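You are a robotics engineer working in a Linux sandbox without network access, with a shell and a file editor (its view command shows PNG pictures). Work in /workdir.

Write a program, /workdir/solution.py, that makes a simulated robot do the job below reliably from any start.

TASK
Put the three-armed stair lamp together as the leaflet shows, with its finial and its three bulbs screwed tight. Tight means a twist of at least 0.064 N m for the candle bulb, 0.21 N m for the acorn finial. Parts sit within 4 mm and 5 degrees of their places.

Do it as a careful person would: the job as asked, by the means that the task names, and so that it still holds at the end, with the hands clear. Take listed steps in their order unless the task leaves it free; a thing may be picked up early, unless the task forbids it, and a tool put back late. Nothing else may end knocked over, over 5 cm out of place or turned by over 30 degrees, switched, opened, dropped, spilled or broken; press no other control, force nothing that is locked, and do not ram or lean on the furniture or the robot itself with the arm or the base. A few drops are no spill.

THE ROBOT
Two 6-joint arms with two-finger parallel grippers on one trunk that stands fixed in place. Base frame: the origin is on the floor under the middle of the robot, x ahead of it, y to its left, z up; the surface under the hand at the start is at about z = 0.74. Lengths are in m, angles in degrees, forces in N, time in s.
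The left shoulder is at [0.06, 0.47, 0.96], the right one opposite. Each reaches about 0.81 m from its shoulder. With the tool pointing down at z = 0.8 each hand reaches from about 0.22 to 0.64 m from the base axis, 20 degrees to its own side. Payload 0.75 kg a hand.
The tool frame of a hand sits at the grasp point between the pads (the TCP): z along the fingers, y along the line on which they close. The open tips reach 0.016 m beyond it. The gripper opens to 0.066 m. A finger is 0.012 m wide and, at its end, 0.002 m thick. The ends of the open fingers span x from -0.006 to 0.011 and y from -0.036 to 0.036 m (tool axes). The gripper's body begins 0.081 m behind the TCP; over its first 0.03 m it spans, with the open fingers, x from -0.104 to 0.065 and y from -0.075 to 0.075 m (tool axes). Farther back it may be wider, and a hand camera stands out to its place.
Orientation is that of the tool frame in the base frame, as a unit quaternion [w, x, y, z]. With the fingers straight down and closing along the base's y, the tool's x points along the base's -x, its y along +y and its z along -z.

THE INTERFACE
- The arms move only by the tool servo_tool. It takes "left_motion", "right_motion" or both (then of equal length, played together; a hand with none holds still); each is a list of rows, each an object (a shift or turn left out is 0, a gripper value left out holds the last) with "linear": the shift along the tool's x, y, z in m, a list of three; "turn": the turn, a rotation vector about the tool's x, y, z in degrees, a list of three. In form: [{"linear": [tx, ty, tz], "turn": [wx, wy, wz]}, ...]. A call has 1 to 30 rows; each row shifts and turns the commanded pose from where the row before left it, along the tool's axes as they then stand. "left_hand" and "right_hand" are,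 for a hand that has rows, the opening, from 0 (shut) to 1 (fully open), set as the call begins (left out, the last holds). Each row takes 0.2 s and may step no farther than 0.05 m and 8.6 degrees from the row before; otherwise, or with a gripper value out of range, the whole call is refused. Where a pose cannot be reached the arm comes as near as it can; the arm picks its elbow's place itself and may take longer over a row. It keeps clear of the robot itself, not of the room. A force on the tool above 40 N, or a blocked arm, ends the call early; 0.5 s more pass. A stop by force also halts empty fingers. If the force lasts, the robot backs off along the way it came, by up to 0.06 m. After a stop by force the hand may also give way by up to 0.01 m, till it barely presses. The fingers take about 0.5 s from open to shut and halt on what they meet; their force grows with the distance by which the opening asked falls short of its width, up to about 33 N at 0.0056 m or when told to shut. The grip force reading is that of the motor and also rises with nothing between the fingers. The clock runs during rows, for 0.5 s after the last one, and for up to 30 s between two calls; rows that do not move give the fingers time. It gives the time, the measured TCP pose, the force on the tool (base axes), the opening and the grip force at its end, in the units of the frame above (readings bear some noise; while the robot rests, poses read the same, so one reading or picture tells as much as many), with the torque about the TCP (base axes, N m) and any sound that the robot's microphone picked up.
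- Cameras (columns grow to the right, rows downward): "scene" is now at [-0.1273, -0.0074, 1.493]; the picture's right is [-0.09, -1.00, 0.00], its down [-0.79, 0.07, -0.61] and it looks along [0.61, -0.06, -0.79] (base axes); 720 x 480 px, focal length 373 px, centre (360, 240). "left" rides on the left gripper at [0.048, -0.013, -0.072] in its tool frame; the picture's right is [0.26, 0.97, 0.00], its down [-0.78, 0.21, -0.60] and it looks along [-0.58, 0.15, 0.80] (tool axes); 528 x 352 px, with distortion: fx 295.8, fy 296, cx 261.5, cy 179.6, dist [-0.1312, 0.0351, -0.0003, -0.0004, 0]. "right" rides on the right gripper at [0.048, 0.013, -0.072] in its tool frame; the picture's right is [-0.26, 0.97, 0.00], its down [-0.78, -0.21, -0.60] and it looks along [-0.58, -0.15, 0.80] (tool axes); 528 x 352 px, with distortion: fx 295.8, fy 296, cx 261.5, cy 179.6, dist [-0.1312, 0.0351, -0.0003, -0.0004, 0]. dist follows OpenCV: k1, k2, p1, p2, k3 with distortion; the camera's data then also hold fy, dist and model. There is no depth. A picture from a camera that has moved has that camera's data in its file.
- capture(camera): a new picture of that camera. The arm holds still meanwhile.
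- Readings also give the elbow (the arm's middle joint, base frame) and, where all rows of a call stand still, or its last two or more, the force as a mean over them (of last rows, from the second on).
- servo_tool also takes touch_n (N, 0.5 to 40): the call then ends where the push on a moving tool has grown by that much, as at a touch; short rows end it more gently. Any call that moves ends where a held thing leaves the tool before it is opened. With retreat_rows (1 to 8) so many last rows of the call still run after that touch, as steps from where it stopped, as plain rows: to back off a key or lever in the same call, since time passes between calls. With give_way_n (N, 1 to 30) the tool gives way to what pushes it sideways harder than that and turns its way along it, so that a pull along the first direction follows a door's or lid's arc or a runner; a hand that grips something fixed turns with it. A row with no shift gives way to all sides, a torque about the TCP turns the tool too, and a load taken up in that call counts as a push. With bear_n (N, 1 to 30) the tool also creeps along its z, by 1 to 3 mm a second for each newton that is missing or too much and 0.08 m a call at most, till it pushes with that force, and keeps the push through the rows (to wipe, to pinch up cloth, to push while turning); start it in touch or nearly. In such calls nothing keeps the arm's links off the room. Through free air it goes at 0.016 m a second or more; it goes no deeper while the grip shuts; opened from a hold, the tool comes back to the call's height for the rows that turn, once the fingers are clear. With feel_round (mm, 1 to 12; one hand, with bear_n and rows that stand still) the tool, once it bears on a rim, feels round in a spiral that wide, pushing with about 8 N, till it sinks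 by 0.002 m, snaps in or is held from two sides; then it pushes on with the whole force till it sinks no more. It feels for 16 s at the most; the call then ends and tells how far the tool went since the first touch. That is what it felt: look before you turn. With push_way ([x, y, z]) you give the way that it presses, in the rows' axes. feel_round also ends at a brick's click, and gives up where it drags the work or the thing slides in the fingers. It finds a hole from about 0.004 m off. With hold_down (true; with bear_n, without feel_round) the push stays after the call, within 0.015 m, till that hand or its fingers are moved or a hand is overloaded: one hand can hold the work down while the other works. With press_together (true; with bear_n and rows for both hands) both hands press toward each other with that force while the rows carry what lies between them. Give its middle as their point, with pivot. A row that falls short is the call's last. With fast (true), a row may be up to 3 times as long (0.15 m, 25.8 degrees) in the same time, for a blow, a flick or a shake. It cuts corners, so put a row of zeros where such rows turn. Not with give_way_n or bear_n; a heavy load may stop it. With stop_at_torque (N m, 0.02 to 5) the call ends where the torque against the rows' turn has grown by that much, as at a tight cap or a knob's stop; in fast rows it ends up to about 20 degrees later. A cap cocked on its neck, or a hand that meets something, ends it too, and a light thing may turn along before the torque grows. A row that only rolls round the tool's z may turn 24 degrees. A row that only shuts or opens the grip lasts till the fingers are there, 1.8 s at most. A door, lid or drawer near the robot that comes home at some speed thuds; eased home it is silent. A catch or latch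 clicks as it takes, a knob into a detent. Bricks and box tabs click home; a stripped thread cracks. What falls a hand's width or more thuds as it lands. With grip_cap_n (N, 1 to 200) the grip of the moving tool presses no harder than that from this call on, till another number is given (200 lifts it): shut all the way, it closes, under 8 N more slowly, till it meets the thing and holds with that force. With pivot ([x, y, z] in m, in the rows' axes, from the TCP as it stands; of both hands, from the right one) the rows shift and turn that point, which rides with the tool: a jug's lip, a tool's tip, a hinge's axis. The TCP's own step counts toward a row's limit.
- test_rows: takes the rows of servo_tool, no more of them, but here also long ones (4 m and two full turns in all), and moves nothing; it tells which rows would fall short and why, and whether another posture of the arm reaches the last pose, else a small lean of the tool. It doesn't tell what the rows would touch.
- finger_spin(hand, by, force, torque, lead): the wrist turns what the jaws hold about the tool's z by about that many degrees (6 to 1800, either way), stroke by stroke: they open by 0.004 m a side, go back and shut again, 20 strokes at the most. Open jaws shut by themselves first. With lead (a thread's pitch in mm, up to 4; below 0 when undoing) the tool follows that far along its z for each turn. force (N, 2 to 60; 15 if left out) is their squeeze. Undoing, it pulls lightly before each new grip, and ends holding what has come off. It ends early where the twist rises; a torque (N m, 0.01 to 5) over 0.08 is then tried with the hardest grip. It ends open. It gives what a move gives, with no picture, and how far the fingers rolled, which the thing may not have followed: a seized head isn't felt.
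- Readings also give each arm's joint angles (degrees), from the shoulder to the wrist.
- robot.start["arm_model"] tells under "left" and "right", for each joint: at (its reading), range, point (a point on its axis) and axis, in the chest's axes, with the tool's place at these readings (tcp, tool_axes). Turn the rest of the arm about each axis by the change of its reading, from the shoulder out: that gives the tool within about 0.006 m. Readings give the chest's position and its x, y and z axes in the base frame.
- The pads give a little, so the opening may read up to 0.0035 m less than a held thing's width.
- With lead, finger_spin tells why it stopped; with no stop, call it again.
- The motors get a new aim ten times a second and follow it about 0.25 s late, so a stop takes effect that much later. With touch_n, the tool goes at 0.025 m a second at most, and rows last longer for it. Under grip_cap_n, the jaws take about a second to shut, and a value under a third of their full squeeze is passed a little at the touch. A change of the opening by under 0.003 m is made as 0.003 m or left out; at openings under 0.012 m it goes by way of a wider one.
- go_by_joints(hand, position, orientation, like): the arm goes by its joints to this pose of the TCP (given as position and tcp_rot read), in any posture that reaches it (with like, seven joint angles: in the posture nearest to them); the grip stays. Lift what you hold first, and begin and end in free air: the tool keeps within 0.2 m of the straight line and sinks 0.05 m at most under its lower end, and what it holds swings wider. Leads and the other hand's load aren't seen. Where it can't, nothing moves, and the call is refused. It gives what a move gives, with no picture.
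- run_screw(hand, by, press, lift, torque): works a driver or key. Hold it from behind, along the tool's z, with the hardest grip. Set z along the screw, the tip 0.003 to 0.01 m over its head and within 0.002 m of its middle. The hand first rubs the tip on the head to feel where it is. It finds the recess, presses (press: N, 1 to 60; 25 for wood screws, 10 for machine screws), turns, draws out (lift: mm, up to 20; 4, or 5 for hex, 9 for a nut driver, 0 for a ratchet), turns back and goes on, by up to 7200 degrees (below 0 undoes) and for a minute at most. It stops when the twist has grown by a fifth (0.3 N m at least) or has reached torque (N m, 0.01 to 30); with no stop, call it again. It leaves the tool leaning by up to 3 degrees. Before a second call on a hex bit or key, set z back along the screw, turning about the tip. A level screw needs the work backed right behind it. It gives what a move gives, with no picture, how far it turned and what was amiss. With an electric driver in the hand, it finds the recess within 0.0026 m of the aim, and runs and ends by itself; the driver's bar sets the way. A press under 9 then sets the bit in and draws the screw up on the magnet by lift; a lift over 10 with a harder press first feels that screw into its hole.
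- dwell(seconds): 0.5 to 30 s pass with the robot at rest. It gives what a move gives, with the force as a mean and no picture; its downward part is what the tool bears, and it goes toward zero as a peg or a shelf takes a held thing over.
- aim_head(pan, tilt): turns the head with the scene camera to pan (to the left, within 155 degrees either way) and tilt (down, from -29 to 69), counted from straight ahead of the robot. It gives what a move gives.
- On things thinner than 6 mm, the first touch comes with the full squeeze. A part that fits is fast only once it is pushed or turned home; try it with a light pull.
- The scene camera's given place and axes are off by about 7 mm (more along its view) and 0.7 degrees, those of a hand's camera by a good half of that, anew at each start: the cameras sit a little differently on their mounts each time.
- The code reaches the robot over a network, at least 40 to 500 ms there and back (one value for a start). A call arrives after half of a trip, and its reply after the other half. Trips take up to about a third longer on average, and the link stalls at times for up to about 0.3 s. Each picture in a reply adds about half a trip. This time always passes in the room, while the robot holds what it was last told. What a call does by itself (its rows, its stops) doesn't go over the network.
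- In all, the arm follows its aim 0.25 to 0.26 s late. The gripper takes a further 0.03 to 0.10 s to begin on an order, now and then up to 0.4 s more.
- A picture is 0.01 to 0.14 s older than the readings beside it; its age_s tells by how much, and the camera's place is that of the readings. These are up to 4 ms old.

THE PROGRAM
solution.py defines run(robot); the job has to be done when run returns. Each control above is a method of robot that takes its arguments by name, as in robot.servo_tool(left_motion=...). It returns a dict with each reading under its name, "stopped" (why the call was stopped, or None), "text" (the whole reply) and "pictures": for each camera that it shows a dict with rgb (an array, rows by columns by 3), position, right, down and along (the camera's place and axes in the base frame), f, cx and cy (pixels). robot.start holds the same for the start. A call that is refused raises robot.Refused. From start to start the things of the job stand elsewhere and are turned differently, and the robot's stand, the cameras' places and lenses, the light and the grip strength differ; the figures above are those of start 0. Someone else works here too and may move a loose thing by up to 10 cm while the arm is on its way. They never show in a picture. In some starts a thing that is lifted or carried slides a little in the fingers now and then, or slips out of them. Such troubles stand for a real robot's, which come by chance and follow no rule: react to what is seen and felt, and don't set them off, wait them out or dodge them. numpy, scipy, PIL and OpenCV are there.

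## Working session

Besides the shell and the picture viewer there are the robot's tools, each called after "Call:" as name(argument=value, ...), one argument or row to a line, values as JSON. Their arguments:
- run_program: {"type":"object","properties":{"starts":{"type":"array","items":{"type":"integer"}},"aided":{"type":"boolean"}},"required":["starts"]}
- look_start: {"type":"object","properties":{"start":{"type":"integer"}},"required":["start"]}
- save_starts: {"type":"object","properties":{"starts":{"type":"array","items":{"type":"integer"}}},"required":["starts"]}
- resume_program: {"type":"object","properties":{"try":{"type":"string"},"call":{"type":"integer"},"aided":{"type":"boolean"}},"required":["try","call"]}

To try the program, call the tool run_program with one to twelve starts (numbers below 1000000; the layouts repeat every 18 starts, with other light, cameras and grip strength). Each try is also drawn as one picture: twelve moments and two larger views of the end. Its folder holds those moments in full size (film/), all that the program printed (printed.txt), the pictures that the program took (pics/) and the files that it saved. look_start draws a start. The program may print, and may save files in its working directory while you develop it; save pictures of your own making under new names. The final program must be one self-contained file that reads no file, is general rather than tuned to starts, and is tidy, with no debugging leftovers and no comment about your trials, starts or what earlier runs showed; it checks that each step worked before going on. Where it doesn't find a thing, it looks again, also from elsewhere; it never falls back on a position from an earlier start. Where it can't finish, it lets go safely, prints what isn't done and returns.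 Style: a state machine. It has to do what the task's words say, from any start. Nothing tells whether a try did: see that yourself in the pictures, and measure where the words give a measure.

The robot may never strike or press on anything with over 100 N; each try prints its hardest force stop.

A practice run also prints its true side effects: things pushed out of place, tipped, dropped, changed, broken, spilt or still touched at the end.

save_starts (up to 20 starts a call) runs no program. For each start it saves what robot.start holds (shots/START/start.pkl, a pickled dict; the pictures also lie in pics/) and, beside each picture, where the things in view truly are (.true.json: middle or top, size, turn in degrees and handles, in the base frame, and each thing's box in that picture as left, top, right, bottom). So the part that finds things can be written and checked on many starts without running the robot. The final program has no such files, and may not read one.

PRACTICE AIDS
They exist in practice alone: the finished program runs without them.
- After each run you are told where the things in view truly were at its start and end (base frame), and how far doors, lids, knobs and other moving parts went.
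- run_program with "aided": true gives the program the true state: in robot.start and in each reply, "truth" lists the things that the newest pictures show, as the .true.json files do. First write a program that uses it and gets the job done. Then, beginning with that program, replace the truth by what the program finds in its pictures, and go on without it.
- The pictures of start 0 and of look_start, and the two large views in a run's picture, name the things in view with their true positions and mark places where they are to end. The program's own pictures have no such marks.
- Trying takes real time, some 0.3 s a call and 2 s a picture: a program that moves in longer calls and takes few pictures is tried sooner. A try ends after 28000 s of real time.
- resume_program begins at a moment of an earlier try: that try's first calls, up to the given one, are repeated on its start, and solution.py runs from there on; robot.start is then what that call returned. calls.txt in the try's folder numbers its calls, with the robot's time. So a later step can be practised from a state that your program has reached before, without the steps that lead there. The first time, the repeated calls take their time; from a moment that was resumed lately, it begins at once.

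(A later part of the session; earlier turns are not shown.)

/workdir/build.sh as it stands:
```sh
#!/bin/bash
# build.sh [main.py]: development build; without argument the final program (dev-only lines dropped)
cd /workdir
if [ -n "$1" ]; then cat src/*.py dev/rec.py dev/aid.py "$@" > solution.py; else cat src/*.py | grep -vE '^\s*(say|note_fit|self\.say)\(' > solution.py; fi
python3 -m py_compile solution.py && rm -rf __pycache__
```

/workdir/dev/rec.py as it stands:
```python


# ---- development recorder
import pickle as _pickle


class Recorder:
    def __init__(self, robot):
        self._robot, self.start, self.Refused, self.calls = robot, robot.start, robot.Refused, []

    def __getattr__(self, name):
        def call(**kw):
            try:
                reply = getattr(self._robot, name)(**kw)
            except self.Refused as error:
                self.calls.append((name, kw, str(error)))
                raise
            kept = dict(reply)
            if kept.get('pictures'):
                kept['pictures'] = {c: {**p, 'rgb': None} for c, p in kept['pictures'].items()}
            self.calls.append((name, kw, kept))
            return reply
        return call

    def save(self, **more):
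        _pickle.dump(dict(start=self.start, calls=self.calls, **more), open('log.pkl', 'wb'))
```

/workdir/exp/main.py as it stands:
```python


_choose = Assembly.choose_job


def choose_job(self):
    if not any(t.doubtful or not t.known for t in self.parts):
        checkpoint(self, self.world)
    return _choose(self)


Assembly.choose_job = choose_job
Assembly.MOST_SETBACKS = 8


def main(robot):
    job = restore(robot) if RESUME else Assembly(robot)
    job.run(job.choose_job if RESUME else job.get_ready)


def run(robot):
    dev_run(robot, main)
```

Call:
run_program(
  starts=[36,38,39,41],
  aided=true,
)

```text
start 36: the program ran to its end; ended at 381 s after 251 calls; force stops 0; side effects: lamp arm0 on the floor; picture: runs/016_start36/film.png
truly, at the start (base frame, m): lamp foot middle [0.487, 0.046, 0.834], turned 165.0 degrees; lamp arm middle [0.449, 0.46, 0.771], turned -177.0 degrees; fluted shade middle [0.613, -0.27, 0.78], turned 29.0 degrees; lamp arm middle [0.494, 0.286, 0.785], turned 1.0 degrees; fluted shade middle [0.708, -0.379, 0.78], turned -138.0 degrees; lamp arm middle [0.606, 0.316, 0.771], turned 85.0 degrees; fluted shade middle [0.451, -0.441, 0.78], turned 42.0 degrees; hub cover middle [0.334, 0.236, 0.754], turned -26.0 degrees; turned column middle [0.288, 0.383, 0.77], turned -8.0 degrees; candle bulb middle [0.349, 0.032, 0.753], turned -142.0 degrees; candle bulb middle [0.326, -0.117, 0.753], turned -102.0 degrees; candle bulb middle [0.331, -0.273, 0.753], turned -106.0 degrees; acorn finial middle [0.316, -0.209, 0.754], turned -31.0 degrees; bulb holder middle [0.44, -0.25, 0.75], turned -90.0 degrees; arm holder middle [0.489, 0.286, 0.757], turned -89.0 degrees; leaflet middle [0.704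, 0.03, 0.873], turned -90.0 degrees
truly, at the end (base frame, m): lamp foot middle [0.335, 0.037, 0.834], turned 172.0 degrees; lamp arm middle [0.255, 0.123, 0.019], turned 105.0 degrees; fluted shade middle [0.613, -0.27, 0.78], turned 29.0 degrees; lamp arm middle [0.494, 0.286, 0.785], turned 1.0 degrees; fluted shade middle [0.708, -0.379, 0.78], turned -138.0 degrees; lamp arm middle [0.606, 0.316, 0.771], turned 85.0 degrees; fluted shade middle [0.451, -0.441, 0.78], turned 42.0 degrees; hub cover middle [0.334, 0.236, 0.754], turned -26.0 degrees; turned column middle [0.288, 0.383, 0.77], turned -8.0 degrees; candle bulb middle [0.443, -0.181, 0.781], turned 133.0 degrees; candle bulb middle [0.443, -0.319, 0.781], turned 74.0 degrees; candle bulb middle [0.331, -0.273, 0.753], turned -106.0 degrees; acorn finial middle [0.316, -0.209, 0.754], turned -31.0 degrees; arm holder middle [0.489, 0.286, 0.757], turned -89.0 degrees; bulb holder middle [0.442, -0.25, 0.75], turned -90.0 degrees
Setback: the arm does not find its way in.
Setback: the arm cannot be set down as it is held.
Setback: the arm cannot be set down as it is held.
Setback: the arm cannot be set down as it is held.
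Setback: the arm cannot be set down as it is held.
Setback: the arm cannot be set down as it is held.
Setback: the arm cannot be set down as it is held.
Setback: the arm cannot be set down as it is held.
Not done: shade, shade, shade, arm, arm, arm, cover, bulb, bulb, bulb, column, finial.

start 38: the program ran to its end; ended at 609 s after 381 calls; force stops 0; side effects: lamp arm0 on the floor; picture: runs/016_start38/film.png
truly, at the start (base frame, m): lamp foot middle [0.5, 0.068, 0.834], turned -180.0 degrees; lamp arm middle [0.497, 0.438, 0.771], turned -147.0 degrees; fluted shade middle [0.324, -0.114, 0.78], turned -110.0 degrees; lamp arm middle [0.506, 0.298, 0.779], turned -13.0 degrees; fluted shade middle [0.515, -0.206, 0.78], turned -102.0 degrees; lamp arm middle [0.321, 0.212, 0.771], turned -109.0 degrees; fluted shade middle [0.582, -0.114, 0.78], turned 35.0 degrees; hub cover middle [0.335, 0.408, 0.754], turned -26.0 degrees; turned column middle [0.356, 0.512, 0.77], turned 24.0 degrees; candle bulb middle [0.365, -0.026, 0.753], turned -73.0 degrees; candle bulb middle [0.303, -0.237, 0.753], turned -59.0 degrees; candle bulb middle [0.305, 0.078, 0.753], turned 163.0 degrees; acorn finial middle [0.577, -0.307, 0.754], turned 26.0 degrees; bulb holder middle [0.44, -0.15, 0.75], turned -90.0 degrees; arm holder middle [0.486, 0.285, 0.757], turned -84.0 degrees
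truly, at the end (base frame, m): lamp foot middle [0.365, 0.092, 0.834], turned -176.0 degrees; fluted shade middle [0.324, -0.114, 0.78], turned -110.0 degrees; lamp arm middle [0.495, 0.28, 0.767], turned -29.0 degrees; fluted shade middle [0.515, -0.206, 0.78], turned -102.0 degrees; lamp arm middle [0.482, 0.367, 0.786], turned 6.0 degrees; fluted shade middle [0.582, -0.114, 0.78], turned 35.0 degrees; hub cover middle [0.335, 0.408, 0.754], turned -26.0 degrees; turned column middle [0.356, 0.512, 0.77], turned 24.0 degrees; candle bulb middle [0.36, -0.214, 0.753], turned -69.0 degrees; candle bulb middle [0.303, -0.237, 0.753], turned -59.0 degrees; candle bulb middle [0.443, -0.078, 0.781], turned 97.0 degrees; acorn finial middle [0.577, -0.307, 0.754], turned 26.0 degrees; arm holder middle [0.484, 0.286, 0.757], turned -84.0 degrees
Setback: the left hand was stopped: stopped in row 7 (left hand): the held thing left the tool; the commanded pose is now the measured one.
Setback: the arm does not show in the fingers as it should.
Setback: the arm is nowhere to be seen.
Not done: shade, shade, shade, arm, arm, arm, cover, bulb, bulb, bulb, column, finial.

start 39: the program ran to its end; ended at 805 s after 491 calls; force stops 1, the hardest at 40 N; side effects: lamp arm0 is still touched; picture: runs/016_start39/film.png
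truly, at the start (base frame, m): lamp foot middle [0.478, -0.056, 0.834], turned -175.0 degrees; lamp arm middle [0.534, 0.471, 0.771], turned 132.0 degrees; fluted shade middle [0.587, -0.435, 0.78], turned -66.0 degrees; lamp arm middle [0.5, 0.308, 0.785], turned -3.0 degrees; fluted shade middle [0.323, -0.21, 0.78], turned -28.0 degrees; lamp arm middle [0.495, 0.228, 0.785], turned -3.0 degrees; fluted shade middle [0.474, -0.44, 0.78], turned -93.0 degrees; hub cover middle [0.388, 0.108, 0.754], turned 29.0 degrees; turned column middle [0.355, 0.347, 0.77], turned -175.0 degrees; candle bulb middle [0.33, -0.085, 0.753], turned 153.0 degrees; candle bulb middle [0.61, -0.324, 0.753], turned -8.0 degrees; candle bulb middle [0.327, -0.362, 0.753], turned 149.0 degrees; acorn finial middle [0.618, -0.235, 0.754], turned -15.0 degrees; bulb holder middle [0.44, -0.25, 0.75], turned -90.0 degrees; leaflet middle [0.686, 0.054, 0.873], turned -91.0 degrees; arm holder middle [0.494, 0.308, 0.757], turned -93.0 degrees
truly, at the end (base frame, m): lamp foot middle [0.337, 0.02, 0.834], turned -176.0 degrees; lamp arm middle [0.342, 0.411, 1.049], turned 100.0 degrees; fluted shade middle [0.587, -0.435, 0.78], turned -66.0 degrees; lamp arm middle [0.27, 0.053, 0.823], turned 154.0 degrees; fluted shade middle [0.323, -0.21, 0.78], turned -28.0 degrees; lamp arm middle [0.398, 0.062, 0.824], turned 34.0 degrees; fluted shade middle [0.474, -0.44, 0.78], turned -93.0 degrees; hub cover middle [0.523, -0.185, 0.754], turned 96.0 degrees; turned column middle [0.355, 0.347, 0.77], turned -175.0 degrees; candle bulb middle [0.522, -0.294, 0.753], turned 169.0 degrees; candle bulb middle [0.61, -0.324, 0.753], turned -8.0 degrees; candle bulb middle [0.327, -0.362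, 0.753], turned 149.0 degrees; acorn finial middle [0.618, -0.235, 0.754], turned -15.0 degrees; arm holder middle [0.493, 0.308, 0.757], turned -93.0 degrees; bulb holder middle [0.44, -0.25, 0.75], turned -90.0 degrees
Setback: the left arm did not get where it was sent: stopped (left hand): the held thing left the tool; the commanded pose is now the measured one.
Setback: go_by_joints was refused: it found no way there; nothing moved.
Setback: the arm does not find its way in.
Setback: the left arm did not get where it was sent: stopped (left hand): the held thing left the tool; the commanded pose is now the measured one.
Setback: go_by_joints was refused: it found no way there; nothing moved.
Setback: go_by_joints was refused: it found no way there; nothing moved.
Setback: no room to set the arm in as it is held.
Setback: the arm cannot be set down as it is held.
Setback: the left hand was stopped: stopped in row 3 (left hand): the force on the tool passed its limit at 40 N (the readings are from after the stop); the commanded pose is now the measured one.
Not done: shade, shade, shade, arm, cover, bulb, bulb, bulb, column, finial.

start 41: the program ran to its end; ended at 1440 s after 760 calls; force stops 0; side effects: none; picture: runs/016_start41/film.png
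truly, at the start (base frame, m): lamp foot middle [0.506, 0.113, 0.834], turned 178.0 degrees; lamp arm middle [0.343, 0.5, 0.771], turned -71.0 degrees; fluted shade middle [0.553, -0.227, 0.78], turned 77.0 degrees; lamp arm middle [0.493, 0.5, 0.771], turned 180.0 degrees; fluted shade middle [0.335, -0.338, 0.78], turned -90.0 degrees; lamp arm middle [0.359, 0.277, 0.771], turned 90.0 degrees; fluted shade middle [0.665, -0.246, 0.78], turned -138.0 degrees; hub cover middle [0.321, 0.147, 0.754], turned 170.0 degrees; turned column middle [0.389, 0.369, 0.77], turned 85.0 degrees; candle bulb middle [0.348, -0.245, 0.753], turned 157.0 degrees; candle bulb middle [0.409, -0.022, 0.753], turned 159.0 degrees; candle bulb middle [0.554, -0.358, 0.753], turned 33.0 degrees; acorn finial middle [0.318, -0.099, 0.754], turned 56.0 degrees; arm holder middle [0.489, 0.35, 0.757], turned -90.0 degrees; leaflet middle [0.701, 0.109, 0.873], turned -90.0 degrees; bulb holder middle [0.44, -0.2, 0.75], turned -90.0 degrees
truly, at the end (base frame, m): lamp foot middle [0.286, 0.135, 0.834], turned 168.0 degrees; lamp arm middle [0.271, 0.063, 0.825], turned -101.0 degrees; fluted shade middle [0.553, -0.227, 0.78], turned 77.0 degrees; lamp arm middle [0.232, 0.185, 0.825], turned 137.0 degrees; fluted shade middle [0.335, -0.338, 0.78], turned -90.0 degrees; lamp arm middle [0.356, 0.159, 0.825], turned 19.0 degrees; fluted shade middle [0.665, -0.246, 0.78], turned -138.0 degrees; hub cover middle [0.286, 0.135, 0.842], turned 160.0 degrees; turned column middle [0.287, 0.135, 0.886], turned -146.0 degrees; candle bulb middle [0.35, -0.244, 0.753], turned 158.0 degrees; candle bulb middle [0.449, -0.374, 0.753], turned -84.0 degrees; candle bulb middle [0.206, 0.209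, 0.884], turned -143.0 degrees; acorn finial middle [0.286, 0.135, 0.935], turned 157.0 degrees; arm holder middle [0.489, 0.35, 0.757], turned -90.0 degrees; bulb holder middle [0.44, -0.2, 0.75], turned -90.0 degrees
Setback: the right hand was stopped: stopped in row 7 (right hand): the held thing left the tool; the commanded pose is now the measured one.
Setback: go_by_joints was refused: it found no way there; nothing moved.
Setback: no room to set the arm in as it is held.
Setback: go_by_joints was refused: it found no way there; nothing moved.
Setback: the left hand was stopped: stopped in row 6 (left hand): the held thing left the tool; the commanded pose is now the measured one.
Setback: the right hand has run into something.
Setback: the right hand has run into something.
Setback: the left hand has run into something.
Setback: the left hand was stopped: stopped in row 7 (left hand): the held thing left the tool; the commanded pose is now the measured one.
Not done: shade, shade, shade, bulb, bulb, bulb.
```

```bash
cd /workdir; python3 dev/lg.py 016_start41 | grep -nE "take|TROUBLE|put |site|released|spin|now" | cut -d: -f2- | cut -c1-250
```

```text
58 site [370.  60.] cost 11.9 False ['cover', 'bulb']
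58 STATE take
58 take cover 10 right pitch 30.0 yaw 60.0 cost 0.31 [67.23 59.09 54.07 -3.19 37.   13.59]
69 put cover on None [ 540. -125.  740.] cost 0.37 [ 38.7   45.66  81.21 -22.66  28.36  46.19]
84 released True None 0.15 [([0.542, -0.124, 0.754], 127.0, 0, [0.74, 0.768])]
85 site [370.  60.] cost 9.42 False ['bulb']
85 STATE take
85 take bulb 11 right pitch -90.0 yaw 180.0 cost 0.58 [  52.06   56.79   54.92   -0.23   66.86 -103.8 ]
98 put bulb on None [ 486.71 -365.    750.96] cost 0.86 [ 12.93  33.87 102.22   6.14  49.91  14.22]
114 released True None 84.99 [([0.449, -0.374, 0.753], -84.0, 86, [0.732, 0.774])]
115 site [370.  60.] cost 6.92 False []
115 STATE take
115 take foot 3 left pitch 30.0 yaw 255.0 cost 0.44 [ 32.16  36.31  82.26  29.42  41.36 -61.31]
142 released True None 0.03 [([0.362, 0.061, 0.834], -177.0, 0, [0.74, 0.928])]
142 site [361.28  58.86] cost 4.18 True ['finial']
142 STATE take
142 take finial 15 right pitch 90.0 yaw 0.0 cost 0.29 [53.75 36.1  96.35  4.01 46.63 -0.33]
154 TROUBLE the right hand was stopped: stopped in row 7 (right hand): the held thing left the tool; the commanded pose is now the measured one
160 site [361.3   59.51] cost 1.69 True []
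160 STATE take
160 take arm 9 left pitch 0.0 yaw 180.0 cost 0.0 [ -3.45  24.16 110.5   -2.44  42.53  -0.05]
172 put arm on foot [264.04 108.74 857.33] cost 0.02 [ 62.08  21.53 101.72  -2.67  55.55  38.43]
198 released True [ 1.76  0.2  -1.25] 1.81 [([0.296, 0.095, 0.824], 153.0, 2, [0.789, 0.858])]
199 STATE take
199 take arm 8 left pitch 0.0 yaw 180.0 cost 0.03 [ 29.38  16.13 124.32  -2.21  37.27 -56.69]
209 put arm on foot [452.37 118.88 857.19] cost 0.11 [  43.13   39.4    70.05   -2.38   67.18 -100.31]
231 released True [ 1.04  0.64 -1.42] 1.88 [([0.423, 0.102, 0.824], 33.0, 2, [0.789, 0.858])]
232 STATE take
232 take arm 7 left pitch -22.5 yaw 150.0 cost 3.37 [-13.69  24.65 157.91  -5.32 -54.05  82.89]
244 put arm on foot [367.2  -49.04 857.3 ] cost 0.92 [ 53.29  49.33  54.88  22.07  63.56 111.25]
246 TROUBLE go_by_joints was refused: it found no way there; nothing moved
247 put arm on foot [367.2  -49.04 857.3 ] cost 1.66 [ 53.33  49.32  54.93  21.98  63.55 111.23]
267 TROUBLE no room to set the arm in as it is held
274 put arm on None [373.39 534.   777.86] cost 4.04 [-23.03  22.59 154.66 -27.51 -45.81  88.99]
292 released True None 55.78 [([0.381, 0.576, 0.759], -52.0, 57, [0.716, 0.803])]
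293 STATE take
293 take arm 7 left pitch -30.0 yaw 150.0 cost 3.66 [-21.51  23.63 154.79 -23.65 -48.07  90.23]
302 put arm on foot [367.06 -48.84 857.28] cost 2.61 [ 51.22  48.22  59.37  30.27  60.27 104.96]
303 TROUBLE go_by_joints was refused: it found no way there; nothing moved
304 put arm on foot [367.06 -48.84 857.28] cost 3.91 [ 51.22  48.22  59.37  30.27  60.27 104.96]
343 released True [ 0.88 -0.31 -1.79] 1.08 [([0.365, -0.012, 0.823], -87.0, 2, [0.789, 0.858])]
344 STATE take
344 take cover 10 right pitch 22.5 yaw 60.0 cost 0.2 [ 37.58  48.35  73.45 -11.49  38.29  35.6 ]
360 put cover on foot [360.86  60.11 827.37] cost 0.23 [58.5  41.86 67.15  6.3  47.95 -4.04]
433 released True [-1.39 -0.21  2.08] 0.08 [([0.36, 0.06, 0.842], 177.0, 0, [0.828, 0.857])]
434 STATE take
434 take column 14 left pitch 0.0 yaw 345.0 cost 0.0 [ 18.19  18.58 123.24  -1.66  35.86   6.45]
447 put column on foot [360.58  59.73 855.37] cost 0.0 [54.67 33.72 70.23 -1.2  75.19  0.97]
486 released True [-0.82  1.19  1.47] 0.87 [([0.36, 0.061, 0.886], 57.0, 0, [0.856, 0.916])]
487 STATE take
487 take finial 15 right pitch 97.5 yaw 0.0 cost 1.12 [ 53.4   32.06 105.79   4.13  32.43  -0.05]
500 put finial on None [ 301.66 -141.66  754.39] cost 1.35 [ 54.92  31.67 106.18  -9.99  44.31 111.9 ]
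515 released True None 90.13 [([0.315, -0.154, 0.754], -134.0, 90, [0.736, 0.772])]
516 STATE take
516 take finial 15 right pitch 52.5 yaw 0.0 cost 1.31 [ 31.91  37.8  105.36  50.2   55.82  44.75]
528 put finial on foot [360.22  59.69 915.4 ] cost 1.53 [ 68.35  28.95  86.9  -56.45  32.62  80.42]
566 released True [-0.88  0.32  8.72] 0.22 [([0.361, 0.06, 0.943], -133.0, 0, [0.924, 0.962])]
567 take finial 15 left pitch 0.0 yaw 255.0 cost 0.3 [ 54.83  31.49  64.96  -1.45  81.36 -13.7 ]
581 spin ['time: 990.6', 'fingers rolled: 320.0', 'strokes: 3', 'stopped: the grip shut on nothing'] [  55.07   30.65   61.3    -2.02   84.87 -173.39] [361.16  57.97 977.73]
582 now [ 0.05 -0.83  8.85] 1.76 [([0.361, 0.06, 0.942], -97.0, 0, [0.923, 0.961])] [([0.361, 0.06, 0.834], -177.0, 0, [0.74, 0.928])]
583 spin ['time: 993.5', 'fingers rolled: 0.0', 'strokes: 0', 'stopped: the jaws are shut, and hold nothing'] [  55.07   30.7    61.2    -2.02   84.9  -173.38] [361.67  57.88 977.75]
584 now [ 0.18 -1.38  9.61] 2.49 [([0.361, 0.06, 0.942], -97.0, 0, [0.923, 0.961])] [([0.361, 0.06, 0.834], -177.0, 0, [0.74, 0.928])]
585 spin ['time: 996.3', 'fingers rolled: 0.0', 'strokes: 0', 'stopped: the jaws are shut, and hold nothing'] [  55.09   30.72   61.18   -2.03   84.89 -173.33] [361.6   57.68 977.74]
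586 now [ 0.21 -1.59  9.99] 3.03 [([0.361, 0.06, 0.942], -97.0, 0, [0.923, 0.961])] [([0.361, 0.06, 0.834], -177.0, 0, [0.74, 0.928])]
587 spin ['time: 999.2', 'fingers rolled: 0.0', 'strokes: 0', 'stopped: the jaws are shut, and hold nothing'] [  55.09   30.74   61.17   -2.03   84.87 -173.33] [361.67  57.54 977.67]
588 now [ 0.29 -1.68 10.01] 3.2 [([0.361, 0.06, 0.942], -97.0, 0, [0.923, 0.961])] [([0.361, 0.06, 0.834], -177.0, 0, [0.74, 0.928])]
589 spin ['time: 1002.2', 'fingers rolled: 0.0', 'strokes: 0', 'stopped: the jaws are shut, and hold nothing'] [  55.1    30.77   61.12   -2.03   84.93 -173.32] [361.5   57.48 977.55]
590 now [-0.01 -1.72  9.86] 2.61 [([0.361, 0.06, 0.942], -97.0, 0, [0.923, 0.961])] [([0.361, 0.06, 0.834], -177.0, 0, [0.74, 0.928])]
591 spin ['time: 1005.1', 'fingers rolled: 0.0', 'strokes: 0', 'stopped: the jaws are shut, and hold nothing'] [  55.13   30.79   61.12   -2.07   84.92 -173.31] [361.54  57.47 977.43]
592 now [ 0.06 -1.72  9.92] 2.69 [([0.361, 0.06, 0.942], -97.0, 0, [0.923, 0.961])] [([0.361, 0.06, 0.834], -177.0, 0, [0.74, 0.928])]
594 STATE take
594 take finial 15 left pitch 7.5 yaw 210.0 cost 0.06 [ 52.56  27.03  72.57   4.43  72.49 -61.79]
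603 TROUBLE the left hand was stopped: stopped in row 6 (left hand): the held thing left the tool; the commanded pose is now the measured one
609 take finial 15 left pitch 0.0 yaw 270.0 cost 0.62 [54.73 31.72 66.26 -1.3  80.3   1.71]
618 spin ['time: 1099.1', 'fingers rolled: 720.0', 'strokes: 6'] [54.74 31.59 67.85 -1.18 79.48  3.12] [357.74  62.65 934.75]
619 now [0.43 2.11 5.55] 5.21 [([0.358, 0.065, 0.939], -90.0, 0, [0.92, 0.958])] [([0.358, 0.065, 0.834], -176.0, 0, [0.74, 0.928])]
620 spin ['time: 1149.4', 'fingers rolled: 720.0', 'strokes: 6'] [54.71 31.56 68.   -1.23 79.15  5.22] [358.79  61.73 934.45]
621 now [0.89 2.08 3.89] 6.83 [([0.358, 0.065, 0.937], -88.0, 0, [0.918, 0.956])] [([0.358, 0.065, 0.834], -176.0, 0, [0.74, 0.928])]
622 spin ['time: 1208.5', 'fingers rolled: 468.0', 'strokes: 5', 'stopped: the twist at the wrist rose to the torque asked for'] [ 54.66  30.8   67.81  -1.27  79.73 -66.3 ] [358.11  64.1  942.17]
623 now [0.72 1.58 1.18] 4.3 [([0.358, 0.065, 0.935], 163.0, 0, [0.916, 0.954])] [([0.358, 0.065, 0.834], -176.0, 0, [0.74, 0.928])]
625 STATE take
625 take bulb 12 right pitch 75.0 yaw 0.0 cost 0.76 [ 30.68  23.95 123.35  26.04  27.74 103.05]
638 put bulb on arm [451.38 121.95 838.91] cost 3.06 [  42.57   60.39   53.21   93.47   47.84 -106.39]
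651 TROUBLE the right hand has run into something
658 put bulb on arm [451.38 121.95 838.91] cost 3.42 [  42.55   60.52   53.32   94.09   48.02 -106.84]
669 TROUBLE the right hand has run into something
676 put bulb on None [ 348.21 -210.97  751.3 ] cost 2.69 [ 30.71  23.98 123.48  26.17  27.41 103.62]
692 released True None 86.5 [([0.35, -0.244, 0.753], 158.0, 86, [0.735, 0.771])]
693 STATE take
693 take bulb 13 right pitch 60.0 yaw 0.0 cost 2.21 [  6.73  35.98 103.23  38.01  19.68 125.21]
704 put bulb on arm [262.38 109.11 841.42] cost 1.78 [ 86.52  56.15  51.99 -58.32  75.99 103.74]
726 released True [1.59 0.15 9.29] 0.36 [([0.26, 0.113, 0.886], -176.0, 0, [0.849, 0.924])]
727 take bulb 13 left pitch 0.0 yaw 135.0 cost 0.01 [ 62.02  16.43 100.39  -1.71  60.61  -5.91]
743 spin ['time: 1413.1', 'fingers rolled: 357.0', 'strokes: 5', 'stopped: the twist at the wrist rose to the torque asked for'] [ 62.42  16.88 100.38  -1.61  61.3    0.68] [258.98 109.88 892.06]
744 now [ 1.1  -0.55  6.02] 0.28 [([0.259, 0.111, 0.884], -171.0, 0, [0.847, 0.921])] [([0.358, 0.065, 0.834], -176.0, 0, [0.74, 0.928])]
746 STATE take
746 take bulb 13 left pitch 0.0 yaw 285.0 cost 0.0 [ 62.3   16.45 100.73  -1.49  60.53  -4.61]
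755 put bulb on arm [450.58 122.22 841.31] cost 0.01 [43.75 35.01 71.72 -4.18 68.87 -7.57]
756 TROUBLE the left hand has run into something
```

```bash
cd /workdir && ls && wc -l src/*.py dev/*.py exp/*.py && cat build.sh
```

```text
build.sh
dev
exp
pics
runs
shots
solution.py
src
start0
tmp
   159 src/a_math.py
    57 src/b_arm.py
   237 src/c_solid.py
   166 src/d_parts.py
   288 src/e_view.py
   140 src/f_belief.py
   231 src/g_hand.py
   308 src/h_world.py
    98 src/i_find.py
   246 src/j_plan.py
   319 src/k_carry.py
   259 src/l_job.py
    96 dev/aid.py
    36 dev/base0.py
    46 dev/bot0.py
    48 dev/boxfit.py
    16 dev/c1.py
    15 dev/c2.py
    88 dev/c3.py
     5 dev/c4.py
    34 dev/c5.py
    44 dev/c6.py
    87 dev/cal.py
    16 dev/col0.py
    28 dev/det0.py
    45 dev/det1.py
    23 dev/det2.py
    14 dev/e1.py
    37 dev/e2.py
    50 dev/e3.py
    43 dev/geo.py
    34 dev/k1.py
    41 dev/kin.py
    25 dev/lf.py
    24 dev/lg.py
    40 dev/mock.py
    15 dev/mont.py
    26 dev/ov.py
    26 dev/rec.py
     5 dev/sub.py
    16 dev/tq.py
    23 dev/x1a.py
    13 dev/x1b.py
     5 dev/x1c.py
     7 dev/x1d.py
     0 exp/aided.py
    22 exp/main.py
    25 exp/x1.py
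   171 exp/x2.py
   311 exp/x3.py
    33 exp/x4.py
   321 exp/x5.py
  4462 total
#!/bin/bash
# build.sh [main.py]: development build; without argument the final program (dev-only lines dropped)
cd /workdir
if [ -n "$1" ]; then cat src/*.py dev/rec.py dev/aid.py "$@" > solution.py; else cat src/*.py | grep -vE '^\s*(say|note_fit|self\.say)\(' > solution.py; fi
python3 -m py_compile solution.py && rm -rf __pycache__
```

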